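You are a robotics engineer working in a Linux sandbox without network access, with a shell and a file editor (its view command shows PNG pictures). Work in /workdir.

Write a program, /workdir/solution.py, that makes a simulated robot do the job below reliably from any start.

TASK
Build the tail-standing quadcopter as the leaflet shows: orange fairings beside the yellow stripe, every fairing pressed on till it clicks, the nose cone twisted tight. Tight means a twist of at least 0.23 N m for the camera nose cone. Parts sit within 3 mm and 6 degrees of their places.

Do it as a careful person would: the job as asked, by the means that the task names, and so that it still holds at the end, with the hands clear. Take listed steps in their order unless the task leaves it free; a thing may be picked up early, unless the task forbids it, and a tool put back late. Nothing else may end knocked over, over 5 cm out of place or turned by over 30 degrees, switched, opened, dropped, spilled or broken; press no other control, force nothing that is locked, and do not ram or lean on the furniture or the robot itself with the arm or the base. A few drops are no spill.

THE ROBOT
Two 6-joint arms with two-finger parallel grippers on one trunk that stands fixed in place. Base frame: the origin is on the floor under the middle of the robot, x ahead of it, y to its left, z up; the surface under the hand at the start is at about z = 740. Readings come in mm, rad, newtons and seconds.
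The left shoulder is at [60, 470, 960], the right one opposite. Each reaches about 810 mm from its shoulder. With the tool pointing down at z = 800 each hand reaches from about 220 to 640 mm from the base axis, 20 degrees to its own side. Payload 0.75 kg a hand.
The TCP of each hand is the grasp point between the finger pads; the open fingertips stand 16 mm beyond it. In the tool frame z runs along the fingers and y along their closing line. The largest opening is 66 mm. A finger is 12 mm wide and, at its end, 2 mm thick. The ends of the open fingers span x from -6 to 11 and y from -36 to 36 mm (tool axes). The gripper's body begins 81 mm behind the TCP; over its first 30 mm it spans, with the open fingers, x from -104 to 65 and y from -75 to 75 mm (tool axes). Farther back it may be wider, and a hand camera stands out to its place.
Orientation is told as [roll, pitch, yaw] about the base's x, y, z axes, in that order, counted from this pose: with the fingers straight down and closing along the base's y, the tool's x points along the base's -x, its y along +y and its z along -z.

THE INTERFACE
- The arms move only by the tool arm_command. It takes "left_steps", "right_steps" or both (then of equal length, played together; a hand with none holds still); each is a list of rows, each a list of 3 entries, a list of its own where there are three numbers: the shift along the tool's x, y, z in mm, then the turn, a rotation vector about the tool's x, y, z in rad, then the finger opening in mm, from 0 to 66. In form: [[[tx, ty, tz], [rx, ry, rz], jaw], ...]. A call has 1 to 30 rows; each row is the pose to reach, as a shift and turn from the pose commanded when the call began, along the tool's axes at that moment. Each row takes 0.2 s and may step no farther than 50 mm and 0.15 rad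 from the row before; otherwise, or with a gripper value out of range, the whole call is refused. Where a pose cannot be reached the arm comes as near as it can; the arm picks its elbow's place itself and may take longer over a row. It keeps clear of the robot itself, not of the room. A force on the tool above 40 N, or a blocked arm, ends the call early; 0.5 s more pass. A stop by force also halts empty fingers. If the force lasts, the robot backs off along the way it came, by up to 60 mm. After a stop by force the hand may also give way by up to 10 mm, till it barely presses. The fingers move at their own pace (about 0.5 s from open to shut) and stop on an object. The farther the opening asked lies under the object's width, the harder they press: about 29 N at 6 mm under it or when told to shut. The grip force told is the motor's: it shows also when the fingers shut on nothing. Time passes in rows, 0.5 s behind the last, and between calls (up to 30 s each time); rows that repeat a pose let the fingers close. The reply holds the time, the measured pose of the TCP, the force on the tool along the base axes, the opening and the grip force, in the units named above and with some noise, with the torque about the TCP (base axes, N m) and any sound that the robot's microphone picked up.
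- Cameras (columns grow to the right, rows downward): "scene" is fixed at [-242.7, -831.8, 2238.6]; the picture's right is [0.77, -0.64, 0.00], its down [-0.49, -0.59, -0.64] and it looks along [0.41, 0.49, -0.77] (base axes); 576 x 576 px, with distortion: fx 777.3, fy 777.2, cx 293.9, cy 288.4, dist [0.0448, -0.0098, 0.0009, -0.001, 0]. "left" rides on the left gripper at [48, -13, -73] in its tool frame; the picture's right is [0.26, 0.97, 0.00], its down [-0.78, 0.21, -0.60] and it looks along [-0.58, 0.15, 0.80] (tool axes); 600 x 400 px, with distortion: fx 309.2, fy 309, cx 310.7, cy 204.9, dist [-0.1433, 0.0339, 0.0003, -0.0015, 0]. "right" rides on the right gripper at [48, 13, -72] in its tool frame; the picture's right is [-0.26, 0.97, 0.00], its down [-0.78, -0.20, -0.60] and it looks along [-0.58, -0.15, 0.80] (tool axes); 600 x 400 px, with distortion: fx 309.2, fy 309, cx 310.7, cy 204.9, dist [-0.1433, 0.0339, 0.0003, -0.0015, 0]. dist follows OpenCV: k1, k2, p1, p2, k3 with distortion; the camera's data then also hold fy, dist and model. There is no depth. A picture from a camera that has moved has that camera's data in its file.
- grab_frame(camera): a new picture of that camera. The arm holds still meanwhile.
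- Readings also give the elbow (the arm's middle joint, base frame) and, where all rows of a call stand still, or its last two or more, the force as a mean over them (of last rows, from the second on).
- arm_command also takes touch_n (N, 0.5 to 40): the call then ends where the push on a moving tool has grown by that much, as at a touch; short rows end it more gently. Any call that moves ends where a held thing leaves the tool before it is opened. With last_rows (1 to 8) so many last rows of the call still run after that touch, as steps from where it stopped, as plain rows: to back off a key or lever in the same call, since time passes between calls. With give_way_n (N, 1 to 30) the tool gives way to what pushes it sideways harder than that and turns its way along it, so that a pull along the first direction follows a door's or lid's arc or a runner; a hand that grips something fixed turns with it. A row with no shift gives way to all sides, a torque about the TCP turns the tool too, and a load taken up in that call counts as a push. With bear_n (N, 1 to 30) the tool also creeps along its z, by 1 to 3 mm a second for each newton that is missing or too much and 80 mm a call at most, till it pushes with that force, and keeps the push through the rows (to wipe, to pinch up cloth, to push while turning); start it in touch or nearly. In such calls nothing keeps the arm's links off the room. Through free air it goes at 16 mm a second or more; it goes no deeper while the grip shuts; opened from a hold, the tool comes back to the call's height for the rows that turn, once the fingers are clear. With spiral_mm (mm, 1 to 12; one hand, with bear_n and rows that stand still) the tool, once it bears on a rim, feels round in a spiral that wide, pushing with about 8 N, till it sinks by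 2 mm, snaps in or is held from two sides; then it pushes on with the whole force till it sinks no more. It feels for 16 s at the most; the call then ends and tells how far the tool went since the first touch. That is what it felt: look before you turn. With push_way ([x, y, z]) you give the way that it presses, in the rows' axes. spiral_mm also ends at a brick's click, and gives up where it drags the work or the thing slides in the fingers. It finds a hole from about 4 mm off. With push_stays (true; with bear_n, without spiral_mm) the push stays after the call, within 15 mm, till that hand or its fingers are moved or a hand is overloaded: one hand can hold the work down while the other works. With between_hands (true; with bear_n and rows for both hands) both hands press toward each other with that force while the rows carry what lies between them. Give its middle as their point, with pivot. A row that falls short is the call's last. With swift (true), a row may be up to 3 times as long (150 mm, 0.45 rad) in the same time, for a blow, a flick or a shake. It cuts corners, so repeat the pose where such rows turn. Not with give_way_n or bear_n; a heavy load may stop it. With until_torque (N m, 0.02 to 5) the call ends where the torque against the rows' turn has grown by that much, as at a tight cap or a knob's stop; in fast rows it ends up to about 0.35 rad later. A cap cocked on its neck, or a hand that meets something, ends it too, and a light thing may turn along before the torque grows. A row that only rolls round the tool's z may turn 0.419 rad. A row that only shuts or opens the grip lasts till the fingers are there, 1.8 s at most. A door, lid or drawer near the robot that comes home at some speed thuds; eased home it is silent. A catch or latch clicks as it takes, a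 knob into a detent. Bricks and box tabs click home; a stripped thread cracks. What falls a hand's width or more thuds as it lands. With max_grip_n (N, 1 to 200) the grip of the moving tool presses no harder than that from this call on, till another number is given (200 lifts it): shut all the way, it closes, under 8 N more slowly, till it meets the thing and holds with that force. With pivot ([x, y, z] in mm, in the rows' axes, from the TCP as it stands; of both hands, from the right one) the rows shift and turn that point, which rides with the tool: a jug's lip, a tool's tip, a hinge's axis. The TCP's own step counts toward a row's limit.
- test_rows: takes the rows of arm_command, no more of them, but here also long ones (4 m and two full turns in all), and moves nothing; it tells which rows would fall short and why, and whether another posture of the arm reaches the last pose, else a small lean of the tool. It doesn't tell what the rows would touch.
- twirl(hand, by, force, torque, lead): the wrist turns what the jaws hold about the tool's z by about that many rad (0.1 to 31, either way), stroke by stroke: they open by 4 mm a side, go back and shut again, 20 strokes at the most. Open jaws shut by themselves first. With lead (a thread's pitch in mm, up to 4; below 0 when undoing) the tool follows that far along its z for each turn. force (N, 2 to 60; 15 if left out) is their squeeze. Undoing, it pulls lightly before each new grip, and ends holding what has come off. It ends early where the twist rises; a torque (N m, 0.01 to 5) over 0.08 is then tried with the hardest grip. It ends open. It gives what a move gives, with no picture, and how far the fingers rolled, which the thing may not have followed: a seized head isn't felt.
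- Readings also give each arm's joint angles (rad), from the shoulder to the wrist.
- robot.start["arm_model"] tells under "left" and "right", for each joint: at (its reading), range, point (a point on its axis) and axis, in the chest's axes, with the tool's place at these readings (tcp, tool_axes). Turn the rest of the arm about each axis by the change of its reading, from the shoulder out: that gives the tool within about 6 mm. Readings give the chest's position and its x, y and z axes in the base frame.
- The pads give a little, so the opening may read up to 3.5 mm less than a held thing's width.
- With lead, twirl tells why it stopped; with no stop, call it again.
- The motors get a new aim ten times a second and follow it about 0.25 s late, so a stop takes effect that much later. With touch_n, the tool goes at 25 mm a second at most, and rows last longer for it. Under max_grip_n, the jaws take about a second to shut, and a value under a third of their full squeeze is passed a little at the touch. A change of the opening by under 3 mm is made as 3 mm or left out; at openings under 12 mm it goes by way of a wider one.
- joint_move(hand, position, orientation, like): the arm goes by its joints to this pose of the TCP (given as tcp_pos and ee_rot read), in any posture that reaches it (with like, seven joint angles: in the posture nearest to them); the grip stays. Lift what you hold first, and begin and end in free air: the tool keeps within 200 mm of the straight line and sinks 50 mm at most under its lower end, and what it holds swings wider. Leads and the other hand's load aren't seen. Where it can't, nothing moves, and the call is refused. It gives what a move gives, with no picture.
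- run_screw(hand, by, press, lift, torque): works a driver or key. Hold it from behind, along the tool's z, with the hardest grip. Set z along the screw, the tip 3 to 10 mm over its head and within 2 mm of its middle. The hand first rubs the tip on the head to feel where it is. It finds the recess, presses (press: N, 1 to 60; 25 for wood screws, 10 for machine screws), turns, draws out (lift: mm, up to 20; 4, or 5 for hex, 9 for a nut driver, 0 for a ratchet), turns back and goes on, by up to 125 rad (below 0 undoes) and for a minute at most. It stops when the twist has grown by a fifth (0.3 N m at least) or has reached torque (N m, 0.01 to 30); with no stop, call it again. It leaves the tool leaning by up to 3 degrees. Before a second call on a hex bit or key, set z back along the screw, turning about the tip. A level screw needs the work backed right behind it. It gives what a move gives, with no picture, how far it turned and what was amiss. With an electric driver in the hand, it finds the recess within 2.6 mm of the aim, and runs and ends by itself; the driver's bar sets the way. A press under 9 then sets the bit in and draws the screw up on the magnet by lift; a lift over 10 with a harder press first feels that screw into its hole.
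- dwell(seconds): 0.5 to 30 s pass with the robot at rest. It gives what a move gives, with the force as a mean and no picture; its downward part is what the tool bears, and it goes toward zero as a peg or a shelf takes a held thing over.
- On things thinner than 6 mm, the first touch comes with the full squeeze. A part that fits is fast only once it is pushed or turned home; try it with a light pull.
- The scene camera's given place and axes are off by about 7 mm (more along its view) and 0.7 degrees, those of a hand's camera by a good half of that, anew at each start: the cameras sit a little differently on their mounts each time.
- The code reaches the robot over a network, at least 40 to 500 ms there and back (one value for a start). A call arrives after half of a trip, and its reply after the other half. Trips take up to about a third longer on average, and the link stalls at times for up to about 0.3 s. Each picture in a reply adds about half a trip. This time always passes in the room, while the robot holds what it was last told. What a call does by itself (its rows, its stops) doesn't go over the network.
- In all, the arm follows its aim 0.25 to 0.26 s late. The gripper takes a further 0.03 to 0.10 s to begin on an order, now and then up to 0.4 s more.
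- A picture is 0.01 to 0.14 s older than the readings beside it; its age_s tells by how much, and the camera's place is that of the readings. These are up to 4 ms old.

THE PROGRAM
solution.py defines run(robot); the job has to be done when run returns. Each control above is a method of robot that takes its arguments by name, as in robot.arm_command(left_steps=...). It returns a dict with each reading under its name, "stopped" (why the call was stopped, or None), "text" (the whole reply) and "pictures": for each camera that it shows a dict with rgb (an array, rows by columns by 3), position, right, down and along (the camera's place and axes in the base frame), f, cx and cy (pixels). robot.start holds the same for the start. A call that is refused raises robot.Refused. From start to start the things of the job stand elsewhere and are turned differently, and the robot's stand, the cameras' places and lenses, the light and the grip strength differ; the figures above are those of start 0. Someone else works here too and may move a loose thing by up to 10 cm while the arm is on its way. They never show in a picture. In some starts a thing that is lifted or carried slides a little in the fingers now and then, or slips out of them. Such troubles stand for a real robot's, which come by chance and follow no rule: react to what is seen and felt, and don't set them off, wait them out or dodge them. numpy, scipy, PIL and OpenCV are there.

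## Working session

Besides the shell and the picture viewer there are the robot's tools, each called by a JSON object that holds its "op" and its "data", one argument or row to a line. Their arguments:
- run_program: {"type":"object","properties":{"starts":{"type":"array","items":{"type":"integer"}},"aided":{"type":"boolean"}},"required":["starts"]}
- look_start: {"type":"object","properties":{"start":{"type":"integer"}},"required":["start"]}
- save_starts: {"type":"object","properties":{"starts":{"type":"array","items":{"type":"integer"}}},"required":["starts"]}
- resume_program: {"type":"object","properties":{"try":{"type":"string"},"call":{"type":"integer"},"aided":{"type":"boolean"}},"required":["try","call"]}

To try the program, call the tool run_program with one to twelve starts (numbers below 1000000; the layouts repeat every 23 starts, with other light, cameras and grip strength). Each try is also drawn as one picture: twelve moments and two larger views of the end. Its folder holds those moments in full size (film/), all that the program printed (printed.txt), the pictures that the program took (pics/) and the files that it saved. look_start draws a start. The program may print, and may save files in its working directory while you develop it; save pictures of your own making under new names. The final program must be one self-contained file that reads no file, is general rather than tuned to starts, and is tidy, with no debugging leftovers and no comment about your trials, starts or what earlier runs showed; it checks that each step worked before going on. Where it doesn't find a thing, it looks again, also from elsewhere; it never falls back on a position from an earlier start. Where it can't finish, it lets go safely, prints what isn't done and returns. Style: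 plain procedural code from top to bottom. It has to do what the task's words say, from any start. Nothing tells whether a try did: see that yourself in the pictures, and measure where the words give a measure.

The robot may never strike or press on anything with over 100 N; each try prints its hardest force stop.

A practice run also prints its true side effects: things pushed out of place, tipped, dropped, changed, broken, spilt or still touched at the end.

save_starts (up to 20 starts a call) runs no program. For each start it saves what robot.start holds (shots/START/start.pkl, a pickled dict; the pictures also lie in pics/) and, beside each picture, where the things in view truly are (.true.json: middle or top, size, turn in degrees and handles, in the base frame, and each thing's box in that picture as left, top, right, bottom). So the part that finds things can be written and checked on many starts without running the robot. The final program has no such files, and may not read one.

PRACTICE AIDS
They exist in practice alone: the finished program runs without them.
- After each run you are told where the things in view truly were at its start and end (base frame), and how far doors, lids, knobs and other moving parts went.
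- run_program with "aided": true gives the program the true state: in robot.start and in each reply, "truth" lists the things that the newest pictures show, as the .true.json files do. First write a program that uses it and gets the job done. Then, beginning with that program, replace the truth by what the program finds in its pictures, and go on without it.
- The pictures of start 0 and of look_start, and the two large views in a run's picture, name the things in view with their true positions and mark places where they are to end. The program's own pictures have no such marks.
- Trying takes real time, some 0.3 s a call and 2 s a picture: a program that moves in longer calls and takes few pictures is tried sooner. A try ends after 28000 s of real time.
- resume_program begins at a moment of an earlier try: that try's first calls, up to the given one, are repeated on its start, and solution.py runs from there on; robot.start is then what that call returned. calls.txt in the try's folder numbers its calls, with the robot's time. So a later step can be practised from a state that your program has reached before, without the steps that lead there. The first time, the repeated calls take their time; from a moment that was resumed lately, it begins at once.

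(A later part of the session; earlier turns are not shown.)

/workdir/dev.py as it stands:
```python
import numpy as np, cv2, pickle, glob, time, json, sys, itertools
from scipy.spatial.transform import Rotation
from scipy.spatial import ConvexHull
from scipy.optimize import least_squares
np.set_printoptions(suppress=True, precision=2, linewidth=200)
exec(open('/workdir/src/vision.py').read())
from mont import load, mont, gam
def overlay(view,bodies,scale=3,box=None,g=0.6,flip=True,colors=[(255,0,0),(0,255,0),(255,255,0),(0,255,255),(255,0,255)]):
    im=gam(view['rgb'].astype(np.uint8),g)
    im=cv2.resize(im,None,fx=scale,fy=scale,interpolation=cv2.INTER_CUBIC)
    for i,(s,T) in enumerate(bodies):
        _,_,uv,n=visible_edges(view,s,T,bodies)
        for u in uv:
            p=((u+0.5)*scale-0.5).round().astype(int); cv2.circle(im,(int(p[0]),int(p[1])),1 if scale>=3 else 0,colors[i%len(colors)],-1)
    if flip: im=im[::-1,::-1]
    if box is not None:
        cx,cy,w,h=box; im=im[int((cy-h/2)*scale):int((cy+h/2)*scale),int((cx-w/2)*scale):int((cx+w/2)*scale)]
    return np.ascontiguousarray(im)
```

```bash
cd /workdir && cat src/arm.py src/calib.py src/hand.py
```

```text
# ---------------------------------------------------------------- the arms and their errors

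HANDS = ('left', 'right')
TABLE_HEIGHT = 740.0
DOWN = np.diag([-1.0, 1.0, -1.0])
UPPER_ARM, FOREARM, HAND_LENGTH, ELBOW_OFFSET = 305.85, 300.0, 199.75, 0.19595
JOINT_SIGNS = {'left': np.array([-1, 1, 1, -1, 1, -1]), 'right': np.ones(6)}
JOINT_LOW = np.array([-2.0, -1.6, 0.0, -2.95, 0.12, -2.95])
JOINT_HIGH = np.array([2.0, 1.215, 2.9, 2.95, 2.15, 2.95])
# Per arm: offsets of the six joints, shift and turn of its base, shift and turn of its camera on the mount.
ARM_ERRORS = np.r_[0.025, 0.008, 0.008, 0.06, 0.03, 0.04, [5, 5, 2], [0.007] * 3, [3] * 3, [0.006] * 3]

# How far the joints give, in rad per N m, and how far an aim must lead to move them when they bear no load.
GIVE = np.array([0.005, 0.003, 0.003, 0.010, 0.008, 0.015])
STICTION = np.array([0.0036, 0.0028, 0.0028, 0.002, 0.002, 0.004])

world = {}
arms = {}


def other(hand):
    return HANDS[1 - HANDS.index(hand)]


def chain(hand, q, errors=np.zeros(18)):
    """Tool pose, joint axes and points on them, for joint readings q and the given errors of the arm."""
    q = q + errors[:6]
    shoulder = arms[hand]['shoulder'] + errors[6:9]
    base = turn(errors[9:12]) @ Rz(q[0])
    forearm = base @ Ry(q[1] + q[2])
    rolled = forearm @ Rz(q[3])
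    R = rolled @ Ry(q[4]) @ Rz(q[5])
    elbow = shoulder + base @ Ry(q[1] + ELBOW_OFFSET)[:, 2] * UPPER_ARM
    wrist = elbow + forearm[:, 2] * FOREARM
    axes = np.array([base[:, 2], base[:, 1], base[:, 1], forearm[:, 2], rolled[:, 1], R[:, 2]])
    return pose(wrist + R[:, 2] * HAND_LENGTH, R), axes, np.array([shoulder, shoulder, elbow, wrist, wrist, wrist])


def turn_slopes(axes, points, place):
    """Nudges of a pose at place, one column for a unit turn about each axis."""
    return np.vstack([np.cross(axes, place - points).T, axes.T])


def tool_at(hand, q):
    return chain(hand, q, arms[hand]['errors'])[0]


def tool_pose(hand):
    return tool_at(hand, arms[hand]['q'])


def camera_mount(hand):
    return nudged(arms[hand]['mount'], arms[hand]['errors'][12:])


def camera_slopes(hand, q, place):
    """Nudges of a pose at place that rides with the camera, one column for each error of the arm."""
    tool, axes, points = chain(hand, q, arms[hand]['errors'])
    eye = (tool @ camera_mount(hand))[:3, 3]
    shifts = np.eye(6)[:, :3]
    return np.hstack([turn_slopes(axes, points, place), shifts, turn_slopes(np.eye(3), points[0], place),
                      shifts @ tool[:3, :3], turn_slopes(tool[:3, :3].T, eye, place)])


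def joints_for(hand, T, reach=601.0):
    """Joint readings that put the true tool at T, or None."""
    errors = arms[hand]['errors']
    T = inv(pose(arms[hand]['shoulder'] + errors[6:9], turn(errors[9:12]))) @ T
    wrist = T[:3, 3] - HAND_LENGTH * T[:3, 2]
    span = np.linalg.norm(wrist)
    if not 200 < span < reach:
        return None
    bend = np.arccos((span ** 2 - UPPER_ARM ** 2 - FOREARM ** 2) / (2 * UPPER_ARM * FOREARM))
    rise = np.arctan2(np.hypot(*wrist[:2]), wrist[2]) - np.arctan2(FOREARM * np.sin(bend), UPPER_ARM + FOREARM * np.cos(bend))
    base = np.arctan2(wrist[1], wrist[0])
    M = (Rz(base) @ Ry(rise + bend)).T @ T[:3, :3]
    q = np.array([base, rise - ELBOW_OFFSET, bend + ELBOW_OFFSET, np.arctan2(M[1, 2], M[0, 2]),
                  np.arccos(np.clip(M[2, 2], -1, 1)), np.arctan2(M[2, 1], -M[2, 0])]) - errors[:6]
    return q if np.all((q > JOINT_LOW) & (q < JOINT_HIGH)) else None


def leaning(heading, lean, roll=0.0):
    """Tool axes with the fingers leaning from the vertical toward the heading."""
    return Rz(heading) @ Ry(-lean) @ DOWN @ Rz(roll)


def read_pose(hand, reply):
    return pose(reply[hand + '_tcp_pos'], Rotation.from_euler('xyz', reply[hand + '_ee_rot']).as_matrix() @ DOWN)


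def take_readings(reply):
    """Keep the reply; the coarse joint readings are sharpened by the finer reading of the tool's pose."""
    world['reply'] = reply
    scale = np.repeat([1 / 0.12, 1 / 0.001], 3)
    for hand in HANDS:
        q = np.delete(reply[hand + '_joint angles'], 2) * JOINT_SIGNS[hand]
        T, axes, points = chain(hand, q)
        J = turn_slopes(axes, points, T[:3, 3]) * scale[:, None]
        arms[hand]['q'] = q + np.linalg.solve(J.T @ J + np.eye(6) / 0.0015 ** 2, J.T @ (gap(read_pose(hand, reply), T) * scale))
        arms[hand]['width'] = reply[hand + '_gripper_width']
    return reply


def begin(robot):
    start = robot.start
    world.clear()
    world.update(robot=robot, sightings=[], things=[], jig=pose((0, 0, TABLE_HEIGHT)), first_jig=pose((0, 0, TABLE_HEIGHT)))
    for hand in HANDS:
        arms[hand] = dict(shoulder=np.round(np.add(start['chest position'], start['arm_model'][hand]['point'][1])),
                          mount=inv(read_pose(hand, start)) @ make_view(start['pictures'][hand])['told'],
                          errors=np.zeros(18), jaw=66.0, held=None, adrift=True)
    take_readings(start)
    for hand in HANDS:
        arms[hand]['aim'] = arms[hand]['q'].copy()


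# ---------------------------------------------------------------- moving

def rows_between(hand, first, last, pace):
    """Joint vectors from first to last, so close that each makes a row."""
    for count in itertools.count(1):
        path = [first + (last - first) * k / count for k in range(count + 1)]
        poses = [chain(hand, q)[0] for q in path]
        steps = np.array([gap(b, a) for a, b in zip(poses, poses[1:])])
        longest = max(np.linalg.norm(steps[:, :3], axis=1).max() / pace, np.linalg.norm(steps[:, 3:], axis=1).max() / 0.14)
        if longest <= 1 and np.abs(last - first).max() / count < 0.2:
            return path[1:]


def play(hand, aims, pace=45.0, hold=0):
    """Lead the arm's aim through these joint vectors. Tells whether all rows ran."""
    arm = arms[hand]
    if arm['adrift']:
        settle(hand)
    path = [q for a, b in zip([arm['aim']] + list(aims), aims) for q in rows_between(hand, a, b, pace)]
    path += path[-1:] * hold
    world['heard'] = ''
    for first in range(0, len(path), 28):
        part = path[first:first + 28]
        back = inv(chain(hand, arm['aim'])[0])
        steps = [back @ chain(hand, q)[0] for q in part]
        rows = [[S[:3, 3].tolist(), turn_of(S[:3, :3]).tolist(), float(arm['jaw'])] for S in steps]
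        reply = take_readings(world['robot'].arm_command(**{hand + '_steps': rows}))
        world['heard'] += reply['text'].partition('heard')[2]
        arm['aim'] = part[-1]
        if reply['stopped'] or 'approached as far as' in reply['text']:
            arm.update(aim=arm['q'] + dead_band(hand, arm['q'])[0], adrift=True)
            return False
    return True


def settle(hand):
    """Make the arm's aim known again after a call that ended early: a move by the joints sets it outright."""
    arm, robot = arms[hand], world['robot']
    arm.update(aim=arm['q'] + dead_band(hand, arm['q'])[0], adrift=False)
    T = chain(hand, arm['aim'])[0]
    try:
        take_readings(robot.joint_move(hand=hand, position=T[:3, 3].tolist(),
                                       orientation=Rotation.from_matrix(T[:3, :3] @ DOWN).as_euler('xyz').tolist(),
                                       like=np.insert(arm['aim'] * JOINT_SIGNS[hand], 2, 0).tolist()))
    except robot.Refused:
        arm['aim'] = arm['q'].copy()


def dead_band(hand, q):
    """Middle and half width of the range of aims, counted from q, in which sag and friction keep the joints at q."""
    tool, axes, points = chain(hand, q)
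    loads = ((7.85, (points[0] + points[2]) / 2, 2), (7.16, (points[2] + points[3]) / 2, 3), (7.06, apply(tool, [-15, 0, -105]), 6))
    torque = sum(-weight / 1000 * turn_slopes(axes, points, place)[2] * (np.arange(6) < joints) for weight, place, joints in loads)
    return -GIVE * torque, STICTION + 0.0015 * np.abs(torque)


def aims_for(hand, path, start):
    """Aims that lead the joints along the path by as much as sag and friction hold them back."""
    aims, at = [], start
    for q in path:
        way = np.sign(q - at) * (np.abs(q - at) > 0.0006)
        middle, half = dead_band(hand, q)
        aims.append(q + middle + way * half)
        at = np.where(way != 0, q, at)
    return aims


def drive(hand, path, pace=45.0, hold=1):
    return play(hand, aims_for(hand, path, arms[hand]['q']), pace, hold)


def within_reach(hand, T, reach=602.0):
    """T, drawn level toward the shoulder as far as the arm's length demands."""
    wrist = T[:3, 3] - HAND_LENGTH * T[:3, 2] - arms[hand]['shoulder'] - arms[hand]['errors'][6:9]
    excess = np.hypot(*wrist[:2]) - np.sqrt(max(reach ** 2 - wrist[2] ** 2, 0))
    return pose(-max(excess, 0) * unit(wrist * [1, 1, 0])) @ T


def straight(hand, first, last, step=12.0):
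    """Joint vectors along the straight way between two tool poses, or None where part of it is out of reach."""
    way = gap(last, first)
    count = int(max(np.linalg.norm(way[:3]) / step, np.linalg.norm(way[3:]) / 0.1)) + 1
    path = [joints_for(hand, within_reach(hand, nudged(first, way * k / count), 603.5), 604.0) for k in range(1, count + 1)]
    return None if any(q is None for q in path) else path


def glide(hand, goal, step=12.0, hold=1):
    path = straight(hand, tool_pose(hand), goal, step)
    return path is not None and drive(hand, path, hold=hold)


def hover(hand, goal, point, tolerance, tries, rise=10.0):
    """Come down onto the goal over and over, each time allowing for the last miss, till a point of the tool is in its place.

    Every joint arrives moving, and the same way each time, so that its friction acts alike. Tells whether it came near."""
    arm = arms[hand]
    q, over, under = (joints_for(hand, within_reach(hand, raised(goal, height), 604.0), 604.5) for height in (0, rise, -8))
    if joints_for(hand, goal, 604.0) is None or over is None or under is None:
        return False
    back = np.where(under > q, -1, 1) * np.maximum(np.abs(over - q), [0.005, 0.005, 0.006, 0.012, 0.012, 0.012])
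    aims = aims_for(hand, [q + share * back for share in (1, 0.6, 0.35, 0.15, 0)], q)
    tool, axes, points = chain(hand, q, arm['errors'])
    J = turn_slopes(axes, points, apply(tool, point))[:3]
    trim = np.zeros(6)
    for k in range(tries):
        if not play(hand, [aim + trim for aim in aims[:1] + aims], hold=2):
            return False
        miss = apply(tool_pose(hand), point) - apply(goal, point)
        if np.hypot(*miss[:2]) < tolerance * (1 + 0.1 * k) and abs(miss[2]) < 1.2:
            break
        trim -= 0.7 * J.T @ np.linalg.solve(J @ J.T + 30.0 ** 2 * np.eye(3), np.clip(miss, -3, 3))
    note('hover', k + 1, miss)
    return np.linalg.norm(miss) < 4


def lower(hand, depth, step=2.0):
    """Go on straight down from where the tool is, keeping the lead that the joints have."""
    arm = arms[hand]
    start = tool_pose(hand)
    path = straight(hand, start, raised(start, -depth), step)
    return path is not None and play(hand, [q + arm['aim'] - arm['q'] for q in path], hold=1)


def bear(hand, force, point, base, rows=3):
    """Push down on a point of the tool with a force in N, by leading the aim beyond base as far as the joints give."""
    arm = arms[hand]
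    tool, axes, points = chain(hand, arm['q'])
    aim = base - GIVE * turn_slopes(axes, points, apply(tool, point))[2] * force / 1000
    return play(hand, [arm['aim'] + (aim - arm['aim']) * (k + 1) / rows for k in range(rows)], hold=2)


def set_jaw(hand, opening):
    arms[hand]['jaw'] = opening
    return play(hand, [arms[hand]['aim']], hold=3)


# ---------------------------------------------------------------- looking, and learning the arms' errors

def look(camera):
    """A new picture, with the camera put where all that has been learned says that it is."""
    view = make_view(world['robot'].grab_frame(camera=camera)['pictures'][camera])
    view['camera'] = camera
    if camera in HANDS:
        view['q'] = arms[camera]['q'].copy()
        view['T'] = tool_pose(camera) @ camera_mount(camera)
        view['free'] = finger_free(camera, view)
    else:
        view['T'][:3, 3] += world['jig'][:3, 3] - world['first_jig'][:3, 3]
    for hand in HANDS:
        if arms[hand]['held']:
            arms[hand]['held']['T'] = tool_pose(hand) @ arms[hand]['held']['grip']
    return view


def jig_spread(hand, q):
    """Covariance of the jig's pose as this arm's camera will find it."""
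    J = sighting_slopes(hand, q)
    return J @ world['spread'] @ J.T + spread_of(0.4, 0.003)


def sighting_slopes(hand, q):
    J = np.zeros((6, 40))
    J[:, 18 * HANDS.index(hand):][:, :18] = camera_slopes(hand, q, world['jig'][:3, 3])
    J[:, 36:] = -np.eye(6)[:, [0, 1, 2, 5]]
    return J


def calibrate():
    """Fit the errors of both arms and the jig's place to all sightings of the jig."""
    prior = np.diag(1 / np.r_[ARM_ERRORS, ARM_ERRORS, 30, 30, 3, 0.2] ** 2)
    before = world['jig']
    for _ in range(3):
        x = np.r_[arms['left']['errors'], arms['right']['errors'], gap(world['jig'], world['first_jig'])[[0, 1, 2, 5]]]
        known, pull = prior.copy(), -prior @ x
        for hand, q, seen, weight in world['sightings']:
            misfit = gap(tool_at(hand, q) @ camera_mount(hand) @ seen, world['jig'])
            J = sighting_slopes(hand, q)
            trust = weight / (1 + misfit @ weight @ misfit / 60) if len(world['sightings']) > 10 else weight
            known += J.T @ trust @ J
            pull -= J.T @ trust @ misfit
        world['spread'] = np.linalg.inv(known)
        x = x + world['spread'] @ pull
        arms['left']['errors'], arms['right']['errors'] = x[:18], x[18:36]
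        world['jig'] = nudged(world['first_jig'], np.r_[x[36:39], 0, 0, x[39]])
    for thing in world['things']:
        thing['T'] = pose((world['jig'] - before)[:3, 3]) @ thing['T']


def likely_poses(view, shape, T, spread, count):
    """Poses drawn from the spread around T and slid across the picture to where the edges fit best."""
    _, points, _, normals = visible_edges(view, shape, T, [(shape, T)])
    pick = np.linspace(0, len(points) - 1, min(len(points), 200)).astype(int)
    points, normals = points[pick], normals[pick]
    middle = apply(T, points.mean(0))
    depth = apply(inv(view['T']), middle)[2]
    steps = np.arange(-10, 11, 2.5)
    shifts = np.stack(np.meshgrid(steps, steps), -1).reshape(-1, 1, 2)
    trials = []
    for step in np.random.default_rng(len(world['sightings'])).multivariate_normal(np.zeros(6), spread, count):
        score = edge_score(view, pixels_of(view, apply(nudged(T, step), points)) + shifts, normals, 2.5)
        step[:3] += view['T'][:3, :2] @ shifts[score.argmax(), 0] * depth / view['lens']['f']
        trials.append((score.max(), nudged(T, step)))
    return [T for _, T in sorted(trials, key=lambda trial: -trial[0])[:5]]


def sight_jig(view):
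    """Find the jig in a hand camera's picture and learn from it. Tells whether it was seen well."""
    hand, jig = view['camera'], world['jig']
    spread = jig_spread(hand, view['q'])
    doubt = np.sqrt(np.trace(spread[:3, :3]))
    starts = [jig] + (likely_poses(view, JIG, jig, 1.5 * spread, int(min(150 * doubt, 4000))) if doubt > 3 else [])
    fit = max((match([view], JIG, T, 4 * spread, (), (6, 5, 4, 3, 2, 1.5), jig) for T in starts), key=lambda fit: fit['count'])
    note('jig', hand, doubt, fit['share'], fit['count'])
    if fit['share'] < 0.55 or fit['count'] < 150:
        return False
    top = np.eye(6)
    top[:3, 3:] = np.cross([0, 0, 110], np.eye(3)).T
    noise = 6 * np.linalg.inv(fit['known'] + np.linalg.inv(spread_of(20, 0.2))) + top @ spread_of(0.2, 0.0008) @ top.T
    seen = inv(view['T']) @ fit['T']
    world['sightings'].append((hand, view['q'], seen, np.linalg.inv(noise)))
    calibrate()
    view['T'] = world['jig'] @ inv(seen)
    return True


def viewpoint(hand, target, heading, dip, distance, roll=0.0):
    """Tool pose from which the hand's camera looks at the target along the heading, dipping by this angle."""
    axes = Rz(heading) @ Ry(np.pi / 2 + dip) @ Rz(np.pi / 2 + roll)
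    camera = pose(target - distance * axes[:, 2], axes @ Rx(-0.2))
    return camera @ inv(camera_mount(hand))


# ---------------------------------------------------------------- the gripper's shape

def finger_shape(side):
    """One finger in tool axes, with the inner face of its tip at y = 0."""
    shape = new_shape()
    sections = ((-1.2, 7.8, 0, 2.4, 16.7), (-13.8, 14.8, 3.3, 16.5, -17), (-20.8, 19, 5.4, 23.5, -35), (-27, 22, 7.5, 26.5, -50))
    blade = [(x, y, z) for x0, x1, y0, y1, z in sections for x in (x0, x1) for y in (y0, y1)]
    knuckle = [(18.3 + 9.6 * np.cos(a), y, -49.7 + 9.6 * np.sin(a)) for a in np.arange(12) * np.pi / 6 for y in (7, 26.5)]
    for corners in (blade, knuckle):
        add_hull(shape, np.array(corners) * [1, side, 1])
    return shape


FINGERS = {side: finger_shape(side) for side in (-1, 1)}


def fingers_of(hand):
    return [(FINGERS[side], tool_pose(hand) @ pose((0, side * arms[hand]['width'] / 2, 0))) for side in (-1, 1)]


def finger_free(hand, view):
    """The part of a hand camera's picture that its own fingers leave free."""
    doubt = np.sqrt(np.diag(world['spread'])[18 * HANDS.index(hand):][12:15].max())
    return cv2.distanceTransform(1 - cover(view, fingers_of(hand)), cv2.DIST_L2, 3) > 3 + 7 * doubt


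FINGER_BALLS = np.array([(x, y, z, r) for xs, y, z, r in (
    ((1, 5.5), 1.5, 14.5, 2.2), ((-1, 3, 7), 3, 9, 3.2), ((-3, 2, 7), 5, 2, 4.5), ((-5, 1, 7), 7.3, -7, 5.8),
    ((-7, 0.5, 8), 10, -17, 7.5), ((-10, 0, 9), 13, -30, 9.5), ((-16, 0, 17), 17, -47, 11.5), ((-8, 11), 17, -65, 14)) for x in xs])
PALM_BALLS = np.array([(x, y, -92, 17) for x in (-3, 11) for y in range(-60, 61, 20)]
                      + [(x, y, -82, 14) for x in (35, 52) for y in (-14, 0, 14)]
                      + [(-83, y, -115, 32) for y in (-8, 8)] + [(-45, 0, -118, 22), (-8, 0, -125, 34), (-5, 0, -160, 38), (0, 0, -200, 42)])


# The room that is wanted around each sphere of the two fingers, the palm and the arm.
MARGINS = np.repeat([6.0, 15.0, 30.0], [2 * len(FINGER_BALLS), len(PALM_BALLS), 12])
TRUNK = new_shape()
add_hull(TRUNK, list(itertools.product((-300, 200), (-700, 700), (600, 845))))


def balls_of(hand, q, width):
    """Spheres (x, y, z, radius) that cover the gripper and the arm."""
    tool, _, points = chain(hand, q, arms[hand]['errors'])
    finger = FINGER_BALLS + [0, width / 2, 0, 0]
    balls = np.vstack([finger, finger * [1, -1, 1, 1], PALM_BALLS])
    balls[:, :3] = apply(tool, balls[:, :3])
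    share = np.linspace(0.15, 1, 6)[:, None]
    links = [np.c_[points[a] + share * (points[b] - points[a]), np.full(6, radius)] for a, b, radius in ((3, 2, 42), (2, 1, 60))]
    return np.vstack([balls] + links)


def balls_in(shape, T):
    """Points at the middles and corners of a body's hulls, as spheres without size."""
    points = np.vstack([np.vstack([corners[::len(corners) // 24 + 1], middle]) for _, middle, _, corners in shape['hulls']])
    return np.c_[apply(T, points), np.zeros(len(points))]


def solids_of(bodies):
    """The planes, middles and radii of the bodies' hulls, in the base frame."""
    hulls = [(planes @ inv(T), apply(T, middle), radius) for shape, T in bodies for planes, middle, radius, _ in shape['hulls']]
    planes, middles, radii = zip(*hulls)
    return planes, np.array(middles), np.array(radii)


def gaps(balls, solids, enough=30.0):
    """How far each sphere is from the nearest solid, or enough."""
    planes, middles, radii = solids
    least = np.full(len(balls), enough)
    for k in np.flatnonzero((cdist(balls[:, :3], middles) - balls[:, 3:] - radii < enough).any(0)):
        least = np.minimum(least, (balls[:, :3] @ planes[k][:, :3].T + planes[k][:, 3]).max(1) - balls[:, 3])
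    return least
```

```bash
cd /workdir && cat src/find.py src/watch.py
```

```text
# ---------------------------------------------------------------- finding things by colour and outline

def lying(length, radius):
    return pose((-length / 2, 0, radius), Ry(np.pi / 2))


def stuffing_of(shape):
    """Points spread evenly through the inside of a body."""
    corners = np.vstack([hull[3] for hull in shape['hulls']])
    points = np.random.default_rng(0).uniform(corners.min(0), corners.max(0), (20000, 3))
    inside = [(points @ planes[:, :3].T + planes[:, 3]).max(1) < -1 for planes, _, _, _ in shape['hulls']]
    return points[np.any(inside, 0)][:200]


def kind_of(shape, tint, count, period, span, *rests):
    """period is the turn after which it looks the same (0: any), span the range of turns in which its outline is sought,
    and rests are its poses on the table, the upright one first."""
    shape['stuffing'] = stuffing_of(shape)
    return dict(shape=shape, tint=tint, count=count, period=period, span=span, rests=rests)


FULL, QUARTER_TURN = 2 * np.pi, np.pi / 2
KINDS = dict(
    jig=kind_of(JIG, 'solid', 1, FULL, 0, pose()),
    leaflet=kind_of(LEAFLET, 'solid', 1, FULL, 1.4, pose((-70, 0, 0))),
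    stand=kind_of(STAND, 'white', 1, np.pi, np.pi, pose()),
    battery=kind_of(BATTERY, 'blue', 1, np.pi / 2, np.pi / 2, pose()),
    orange=kind_of(FAIRING, 'orange', 2, 0, 0, pose()),
    cone=kind_of(CONE, 'dark', 1, FULL, 0, pose()),
    white=kind_of(FAIRING, 'white', 2, 0, 0, pose()),
    wing=kind_of(WING, 'dark', 4, FULL, FULL, pose((-45, 0, 0))),
    motor=kind_of(MOTOR, 'solid', 4, 0, 0))
TABLE_X, TABLE_Y = (240, 900), (-640, 560)
WORK_SPACE = new_shape()
add_hull(WORK_SPACE, list(itertools.product(TABLE_X, TABLE_Y, (0, 80))))


def table_grid(step):
    return np.array([(x, y, world['jig'][2, 3]) for x in np.arange(*TABLE_X, step) for y in np.arange(*TABLE_Y, step)])


def above(value, level, width):
    return np.clip((value - level) / width + 0.5, 0, 1)


def tints(view):
    """For each colour that matters, how well every pixel has it; colours are judged against that of the table."""
    if 'tints' not in view:
        level = np.log(view['tone'] + 4)
        points = table_grid(15)
        points = points[in_picture(view, pixels_of(view, points)) & ~hidden(points, view['T'][:3, 3], bodies_but(), 2.0)]
        table = sample(level, pixels_of(view, points)[None])[0] if len(points) else np.zeros((0, 3))
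        table = table[table[:, 0] - table[:, 2] < -0.12]
        colours = world.setdefault(('table', view['camera']), [])
        if len(table) >= (200 if colours else 20):
            colours.append(np.median(table, 0))
        level -= np.median(colours or [np.log([85, 100, 112])], 0).astype(np.float32)
        light, warmth = level.mean(2), level[..., 0] - level[..., 2]
        lime = level[..., 1] - (level[..., 0] + level[..., 2]) / 2
        dark = above(warmth - 3 * lime - 0.15 * light, 0.24, 0.16) * above(-light, 0.2, 0.2)
        dark *= above(-warmth, -0.36, 0.12) * above(warmth, -0.2, 0.15)
        white = above(warmth, 0.17, 0.12) * above(-warmth, -0.7, 0.2) * above(light + 4 * lime, -0.65, 0.3)
        view['tints'] = dict(dark=dark, white=white, solid=np.maximum(dark, above(warmth, 0.14, 0.12)),
                             orange=above(warmth, 0.9, 0.3), blue=above(-warmth, 0.2, 0.15),
                             yellow=above(warmth, 0.9, 0.3) * above(lime, 0.12, 0.1))
    return view['tints']


def things_of(*kinds):
    return [thing for thing in world['things'] if thing['kind'] in kinds]


def thing_at(*seat):
    return next((thing for thing in world['things'] if thing['seat'] == seat), None)


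def add_thing(kind, T, seat=None):
    """seat is None on the table; misses weighs the failed tries at the thing, and done tells that it is fitted for good."""
    world['things'].append(dict(kind=kind, T=T, seat=seat, misses=0.0, done=False))


def forget(*gone):
    world['things'] = [thing for thing in world['things'] if not any(thing is lost for lost in gone)]


def missing(kind):
    return KINDS[kind]['count'] - len(things_of(kind))


def bodies_but(*left_out):
    """The jig and all known things, each as (shape, pose)."""
    things = [thing for thing in world['things'] if not any(thing is gone for gone in left_out)]
    return [(JIG, world['jig'])] + [(KINDS[thing['kind']]['shape'], thing['T']) for thing in things]


def on_level(view, pixel, height):
    """The point at this height that a pixel shows."""
    eye, ray = view['T'][:3, 3], view['T'][:3, :3] @ rays_of(view['lens'], pixel)[0]
    return eye + ray * (height - eye[2]) / min(ray[2], -1e-3)


def colour_maps(view, kind, others):
    """What each pixel is worth inside a thing's outline, and what it costs just outside."""
    free = view['free'] & (cv2.dilate(cover(view, others), np.ones((3, 3), np.uint8)) == 0)
    if view['camera'] == 'scene':
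        free &= cover(view, [(WORK_SPACE, pose((0, 0, world['jig'][2, 3])))]) > 0
    tint = tints(view)[KINDS[kind]['tint']] * free
    return np.dstack([2 * tint - free, tint]).astype(np.float32)


def slide(view, shape, poses, maps, reach, size=16):
    """Slide each pose across the table by up to reach mm. Gives the best fit of an outline to the colours, and its pose."""
    middle = apply(poses[0], middle_of(shape))
    centre = pixels_of(view, middle)
    shapes = [outlines(view, shape, T) for T in poses]
    if not all(shapes):
        return -1.0, poses[0]
    zoom = size / max(np.abs(polygon - centre).max() for polygons in shapes for polygon in polygons)
    half, rim = size + size // 8, np.ones((size // 4 + 1,) * 2, np.uint8)
    steps = int(reach * zoom * view['lens']['f'] / apply(inv(view['T']), middle)[2] + 0.7)
    patch = cv2.warpAffine(maps, np.c_[zoom * np.eye(2), half + steps - zoom * centre], (2 * (half + steps) + 1,) * 2)
    gain, loss = cv2.split(patch)
    best = (-np.inf,)
    for T, polygons in zip(poses, shapes):
        inside = filled([(polygon - centre) * zoom + half for polygon in polygons], (2 * half + 1,) * 2).astype(np.float32)
        around = cv2.dilate(inside, rim) - inside
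        score = (cv2.matchTemplate(gain, inside / inside.sum(), cv2.TM_CCORR)
                 - cv2.matchTemplate(loss, around / around.sum(), cv2.TM_CCORR))
        if score.max() > best[0]:
            best = score.max(), T, np.array(np.unravel_index(score.argmax(), score.shape))[::-1] - steps
    return best[0], pose(on_level(view, centre + best[2] / zoom, middle[2]) - middle) @ best[1]


def search(view, kind, rests):
    """Poses on the table at which the picture may show a thing of this kind that isn't known yet, with their scores."""
    shape = KINDS[kind]['shape']
    maps = colour_maps(view, kind, bodies_but()[kind == 'jig':])
    middle, extent = middle_of(shape), max(hull[2] for hull in shape['hulls'])
    step = max(60.0, 0.6 * extent)
    seen = cv2.integral(maps[..., 1])
    found = []
    for rest in rests:
        span = KINDS[kind]['span'] if rest[2, 2] > 0.9 else FULL
        yaws = np.arange(-span / 2, span / 2 + 0.01, np.pi / 9)
        for cell in table_grid(step):
            X = apply(inv(view['T']), cell + [0, 0, apply(rest, middle)[2]])
            if X[2] < max(50.0, 0.7 * np.hypot(X[0], X[1])):
                continue
            scale, centre = view['lens']['f'] / X[2], project(view['lens'], X)
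            (u0, v0), (u1, v1) = np.clip([centre - 0.6 * step * scale, centre + 0.6 * step * scale], 0, maps.shape[1::-1]).astype(int)
            if seen[v1, u1] + seen[v0, u0] - seen[v0, u1] - seen[v1, u0] < 0.3 * (min(extent, 0.6 * step) * scale) ** 2:
                continue
            score, T = slide(view, shape, [pose(cell, Rz(yaw)) @ rest for yaw in yaws], maps, 0.6 * step)
            for fine in (0.15, 0.06):
                if score > 0.1:
                    spins = [0] if len(yaws) == 1 else fine * np.array([0, -1, 1, -2, 2])
                    score, T = slide(view, shape, [turned(T, spin, middle) for spin in spins], maps, 0.3 * extent, 32)
            x, y, _ = apply(T, middle)
            if score > 0.2 and TABLE_X[0] < x < TABLE_X[1] and TABLE_Y[0] < y < TABLE_Y[1]:
                found.append((score, T))
    best = []
    for score, T in sorted(found, key=lambda entry: -entry[0]):
        if all(np.abs(gap(T, better) / [4, 4, 4, 0.1, 0.1, 0.1]).max() > 1 for _, better in best):
            best.append((score, T))
    return best[:8]


def sharpness(view, T):
    """Pixels to the millimetre at a pose."""
    return view['lens']['f'] / np.linalg.norm(T[:3, 3] - view['T'][:3, 3])


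def showing(view, shape, T, others):
    """The pixels at which points spread through a body show, and what share of those points they are."""
    points = apply(T, shape['stuffing'])
    X = apply(inv(view['T']), points)
    pixels = project(view['lens'], X)
    seen = np.flatnonzero((X[:, 2] > 0.6 * np.hypot(X[:, 0], X[:, 1])) & in_picture(view, pixels, 1))
    seen = seen[~hidden(points[seen], view['T'][:3, 3], others, 0.5)]
    return pixels[seen].round().astype(int), len(seen) / len(points)


def measure(view, kind, T, others, shift=4.0, spin=0.1, rise=0.7):
    """Lay a resting thing's edges on the picture. Adds how much of it shows, and how much of that has its colour."""
    shape = KINDS[kind]['shape']
    spread = np.diag([shift, shift, rise, 0.002, 0.002, spin if KINDS[kind]['period'] or T[2, 2] < 0.9 else 1e-4]) ** 2
    far = np.clip((1.5 * max(shift, rise) + 1) * sharpness(view, T), 2.5, 9)
    fit = match([view], shape, T, spread, others, np.geomspace(far, 1.5, 5))
    pixels, fit['shown'] = showing(view, shape, fit['T'], others)
    fit['colour'] = tints(view)[KINDS[kind]['tint']][pixels[:, 1], pixels[:, 0]].mean() if len(pixels) else 0.0
    return fit


def discover(view, kind, rests):
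    """Add the thing of this kind that the picture shows best among those not yet known. Tells whether there is one."""
    best = None
    for score, T in search(view, kind, rests):
        fit = measure(view, kind, T, bodies_but(), 10.0 if kind == 'leaflet' else 4.0)
        worth = score + fit['share'] * min(1, 0.5 + fit['shown'])
        sound = fit['share'] > 0.45 and fit['colour'] > 0.6 and worth > 0.85 and not overlaps(kind, fit['T'])
        if sound and (best is None or worth > best[0]):
            best = worth, fit
    if best:
        add_thing(kind, best[1]['T'])
        note('found', view['camera'], kind, best[1]['T'][:3, 3], best[0])
    return best is not None


def overlaps(kind, T):
    """Whether a thing at this pose would stand in another."""
    return gaps(balls_in(KINDS[kind]['shape'], T), solids_of(bodies_but())).min() < -7


# ---------------------------------------------------------------- keeping track of things

def flattened(thing):
    """A thing's pose, put back on the table's level."""
    T = thing['T']
    rest = max(KINDS[thing['kind']]['rests'], key=lambda rest: rest[2, :3] @ T[2, :3])
    level = levelled(T @ inv(rest))
    level[2, 3] = world['jig'][2, 3]
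    return level @ rest


def motors_on_stand():
    return [thing for thing in things_of('motor') if thing['seat'] and thing['seat'][0] == 'stand']


def fits(fit):
    return fit['share'] > (0.3 if fit['colour'] > 0.9 else 0.4) and fit['colour'] > 0.55


def recheck(view, thing):
    """Measure a thing on the table anew if the picture shows enough of it, and forget it if it isn't there."""
    kind, others = thing['kind'], bodies_but(thing)
    shown = showing(view, KINDS[kind]['shape'], thing['T'], others)[1]
    if shown < (0.6 if kind == 'leaflet' else 0.3) or sharpness(view, thing['T']) < 0.3:
        return
    fit = measure(view, kind, flattened(thing), others)
    note('recheck', kind, gap(fit['T'], thing['T'])[[0, 1, 2, 5]], fit['share'], fit['colour'], shown)
    if fits(fit):
        thing.update(T=fit['T'], view=view)
        for motor in motors_on_stand() if kind == 'stand' else ():
            motor['T'] = seat_pose(motor['seat'])
    elif shown > 0.6 or fit['colour'] < 0.3:
        forget(thing, *(motors_on_stand() if kind == 'stand' else ()))


def measure_seated(view, kind, seat, T, others):
    """The best fit of a part in a seat, at its place or as far above it as it may have stuck."""
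    shift, spin = dict(slot=(0.5, 0.025), bay=(0.6, 0.02), nose=(0.8, 0.2), stand=(2.0, 0)).get(seat[0], (1.5, 0))
    best = measure(view, kind, T, others, shift, spin, 1.0)
    for height in np.arange(4, SEATS[seat[0]][0] + 2, 4) if best['share'] < 0.6 else ():
        fit = measure(view, kind, raised(seat_pose(seat), height), others, shift, spin, 2.0)
        if fit['share'] > best['share'] + 0.15 and fit['count'] > best['count']:
            best = fit
    note('seated', kind, seat, gap(best['T'], seat_pose(seat))[[0, 1, 2, 5]], best['share'], best['colour'], best['shown'])
    return best


def remeasure(view, thing):
    """Measure a seated part anew. Tells whether it is there, or gives None if the picture can't tell."""
    others = bodies_but(thing)
    if showing(view, KINDS[thing['kind']]['shape'], thing['T'], others)[1] < (0.15 if thing['kind'] == 'motor' else 0.3):
        return None
    fit = measure_seated(view, thing['kind'], thing['seat'], thing['T'], others)
    there = fit['share'] > 0.38 and (fits(fit) or fit['share'] > 0.6)
    if there:
        thing.update(T=fit['T'], view=view)
    return there


def remeasure_fuselage(view):
    """The fuselage has a little play in the jig, so its place is taken anew from every close picture."""
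    guess = nudged(world['fuselage'], 0.3 * gap(world['jig'] @ pose(R=Rz(world['stripe'])), world['fuselage']))
    top = np.eye(6)
    top[:3, 3:] = np.cross([0, 0, FUSELAGE_TOP], np.eye(3)).T
    spread = top @ np.diag([0.5, 0.5, 0.25, 0.001, 0.001, 0.01]) ** 2 @ top.T
    fit = match([view], FUSELAGE, guess, spread, bodies_but(), (4, 3, 2, 1.5))
    note('fuselage', apply(fit['T'], [0, 0, FUSELAGE_TOP]) - apply(world['jig'], [0, 0, FUSELAGE_TOP]), fit['share'], fit['count'])
    if fit['share'] > 0.5 and fit['count'] > 60:
        world['fuselage'] = fit['T']


def observe(view):
    """Bring the list of things on the table up to date with a picture."""
    for thing in sorted(world['things'], key=lambda thing: -sharpness(view, thing['T'])):
        if thing['seat'] is None and (view['camera'] in HANDS or 'view' not in thing):
            recheck(view, thing)
    for kind in KINDS:
        while kind != 'jig' and missing(kind) and discover(view, kind, KINDS[kind]['rests']):
            pass
    for seat in [('stand', k) for k in range(4) if things_of('stand')] + [('ring', k) for k in range(4) if thing_at('slot', k)]:
        if missing('motor') and not thing_at(*seat) and sharpness(view, seat_pose(seat)) > 0.8:
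            if showing(view, MOTOR, seat_pose(seat), bodies_but())[1] > 0.2:
                fit = measure_seated(view, 'motor', seat, seat_pose(seat), bodies_but())
                if fit['share'] > 0.45:
                    add_thing('motor', fit['T'], seat)


def take_turn(hand):
    """Get the other arm out of the way."""
    return park(other(hand))


def outlooks(point, distance, hands, shape=None, T=None, others=()):
    """Postures from which a hand's camera sees a point, or the body around it: the easy and unhindered ones first."""
    solids, found = surroundings(), []
    for hand in hands:
        outward = bearing(point - arms[hand]['shoulder'])
        for swing, dip in itertools.product((0, -0.45, 0.45, -0.9, 0.9), (1.05, 0.85, 0.65, 0.45)):
            tool = viewpoint(hand, point, outward + swing, dip, distance)
            q = joints_for(hand, tool, 598.0)
            if q is not None and tool[2, 3] > world['jig'][2, 3] + 90:
                points = point[None] if shape is None else apply(T, shape['stuffing'][::5])
                blocked = hidden(points, (tool @ camera_mount(hand))[:3, 3], bodies_but() if shape is None else others).mean()
                cost = strain(q) + 3 * crowding(hand, q, 66, solids) + 5 * blocked + (dip - 0.85) ** 2 + 0.3 * swing ** 2
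                if cost < np.inf:
                    found.append((cost + 1.0 * (hand != hands[0]), hand, q))
    return [entry[1:] for entry in sorted(found, key=lambda entry: entry[0])]


def look_from(hand, q):
    """A picture from this posture with the fingers out of the way, or None."""
    if not arms[hand]['held']:
        arms[hand]['jaw'] = 66.0
    return look(hand) if take_turn(hand) and travel(hand, q) else None


def nearest_hands(point):
    return sorted(HANDS, key=lambda hand: np.linalg.norm(point - arms[hand]['shoulder']))


def look_over(point, distance=330.0, choice=0):
    """Look at a place on the table with the nearer hand, and note what is there."""
    found = outlooks(np.array([point[0], point[1], world['jig'][2, 3] + 20]), distance, nearest_hands(np.r_[point[:2], 0]))
    view = look_from(*found[choice % len(found)]) if found else None
    if view:
        observe(view)


def seek(kinds, near):
    """Look for the missing things of these kinds, first near a place and then from ever more places."""
    places = [np.array((x, y)) for x in (350, 530, 700) for y in range(-450, 451, 180)]
    places.sort(key=lambda place: np.linalg.norm(place - near[:2]))
    tour = [(near, 250.0, 0), None, (near, 250.0, 5)] + [(place, 330.0, 0) for place in places] + [(place, 240.0, 6) for place in places]
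    for stop in tour:
        if not any(missing(kind) for kind in kinds):
            return True
        if stop:
            look_over(*stop)
        elif park('left') and park('right'):
            observe(look('scene'))
    return not any(missing(kind) for kind in kinds)


def inspect(hand, thing, view=None):
    """Whether a seated part is there, judged from this picture or, if that leaves doubt, from better places."""
    if view and remeasure(view, thing):
        return True
    shape = KINDS[thing['kind']]['shape']
    middle = apply(thing['T'], middle_of(shape))
    for hand, q in outlooks(middle, 180.0, (hand, other(hand)), shape, thing['T'], bodies_but(thing))[:7:3]:
        view = look_from(hand, q)
        if view and remeasure(view, thing):
            return True
    return False


# ---------------------------------------------------------------- getting ready

def find_jig():
    """The jig as the scene camera shows it, with both arms out of the way."""
    for _ in range(3):
        view = look('scene')
        for score, T in search(view, 'jig', KINDS['jig']['rests'])[:2]:
            fit = max((measure(view, 'jig', T @ pose(R=Rz(yaw)), (), 5.0, 0.1) for yaw in np.arange(-3, 4) * np.pi / 14),
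                      key=lambda fit: fit['count'])
            note('scene jig', fit['T'][:3, 3], bearing(fit['T'][:3, 0]), score, fit['share'])
            if score > 0.4 and fit['share'] > 0.35:
                world['first_jig'] = world['jig'] = pose([*fit['T'][:2, 3], TABLE_HEIGHT], levelled(fit['T'])[:3, :3])
                world['spread'] = np.diag(np.r_[ARM_ERRORS, ARM_ERRORS, 15, 15, 3, 0.06] ** 2)
                observe(view)
                return True
    return False


def stripe_votes(view):
    """For each quarter turn of the fuselage, how well the picture shows the yellow stripe where it would then be."""
    votes = []
    for k in range(4):
        points = apply(world['jig'] @ pose(R=Rz(k * QUARTER_TURN)), [(-28.5, y, z) for y in (-3, 3) for z in range(76, 123, 5)])
        pixels = pixels_of(view, points)
        seen = pixels[in_picture(view, pixels) & ~hidden(points, view['T'][:3, 3], [(JIG, world['jig'])], 0.4)].round().astype(int)
        votes.append((2 * tints(view)['yellow'][seen[:, 1], seen[:, 0]] - 1).sum())
    return np.array(votes)


def learn_arm(hand):
    """Look at the jig from the postures that tell most about this arm's errors. Gives the votes for the stripe, or None."""
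    tried, votes = [], []
    solids = surroundings()
    while len(votes) < 8 and len(tried) < 14:
        target = world['jig'][:3, 3] + [0, 0, 100]
        outward, best = bearing(target - arms[hand]['shoulder']), (-np.inf,)
        choices = ((-0.8, -0.4, 0, 0.4, 0.8), (0.45, 0.7, 0.95), (190, 240), (-1.2, -0.6, 0, 0.6, 1.2))
        for choice in itertools.product(*choices if votes else ((0, -0.3, 0.3), (0.7, 0.9), (240, 290), (0,))):
            tool = viewpoint(hand, target, outward + choice[0], *choice[1:])
            q = joints_for(hand, tool, 595.0)
            if q is not None and choice not in tried and q[4] > 0.25 and tool[2, 3] > target[2] + 75:
                gain = np.linalg.slogdet(jig_spread(hand, q))[1] if votes else 0
                if gain > best[0] and gaps(balls_of(hand, q, 66), solids).min() > 25:
                    best = gain, choice, q
        if len(best) == 1:
            break
        tried.append(best[1])
        view = look_from(hand, best[2])
        if view and sight_jig(view):
            votes.append(stripe_votes(view))
    return np.sum(votes, 0) if len(votes) >= 5 else None


def get_ready(robot):
    """Find the jig, learn both arms' errors on it, and find the parts. Tells whether the work can begin."""
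    begin(robot)
    for hand in HANDS:
        arms[hand]['rest'] = rest_posture(hand, np.array(robot.start['pictures']['scene']['position']))
        drive(hand, [arms[hand]['q'] - [0, 0.15, 0, 0, 0, 0], arms[hand]['rest']])
    if not find_jig():
        return False
    votes = np.zeros(4)
    for hand in HANDS[::-1]:
        seen = learn_arm(hand)
        if seen is None:
            return False
        votes += seen
        side = np.sign(arms[hand]['shoulder'][1])
        for x, y in ((600, 130), (430, 200), (560, 350)):
            look_over((x, side * y))
    note('stripe', votes)
    world['stripe'] = votes.argmax() * QUARTER_TURN
    world['fuselage'] = world['jig'] @ pose(R=Rz(world['stripe']))
    for kind in list(KINDS)[1:]:
        seek([kind], (things_of('stand')[0]['T'] if kind == 'motor' and things_of('stand') else world['jig'])[:3, 3])
    return True
```

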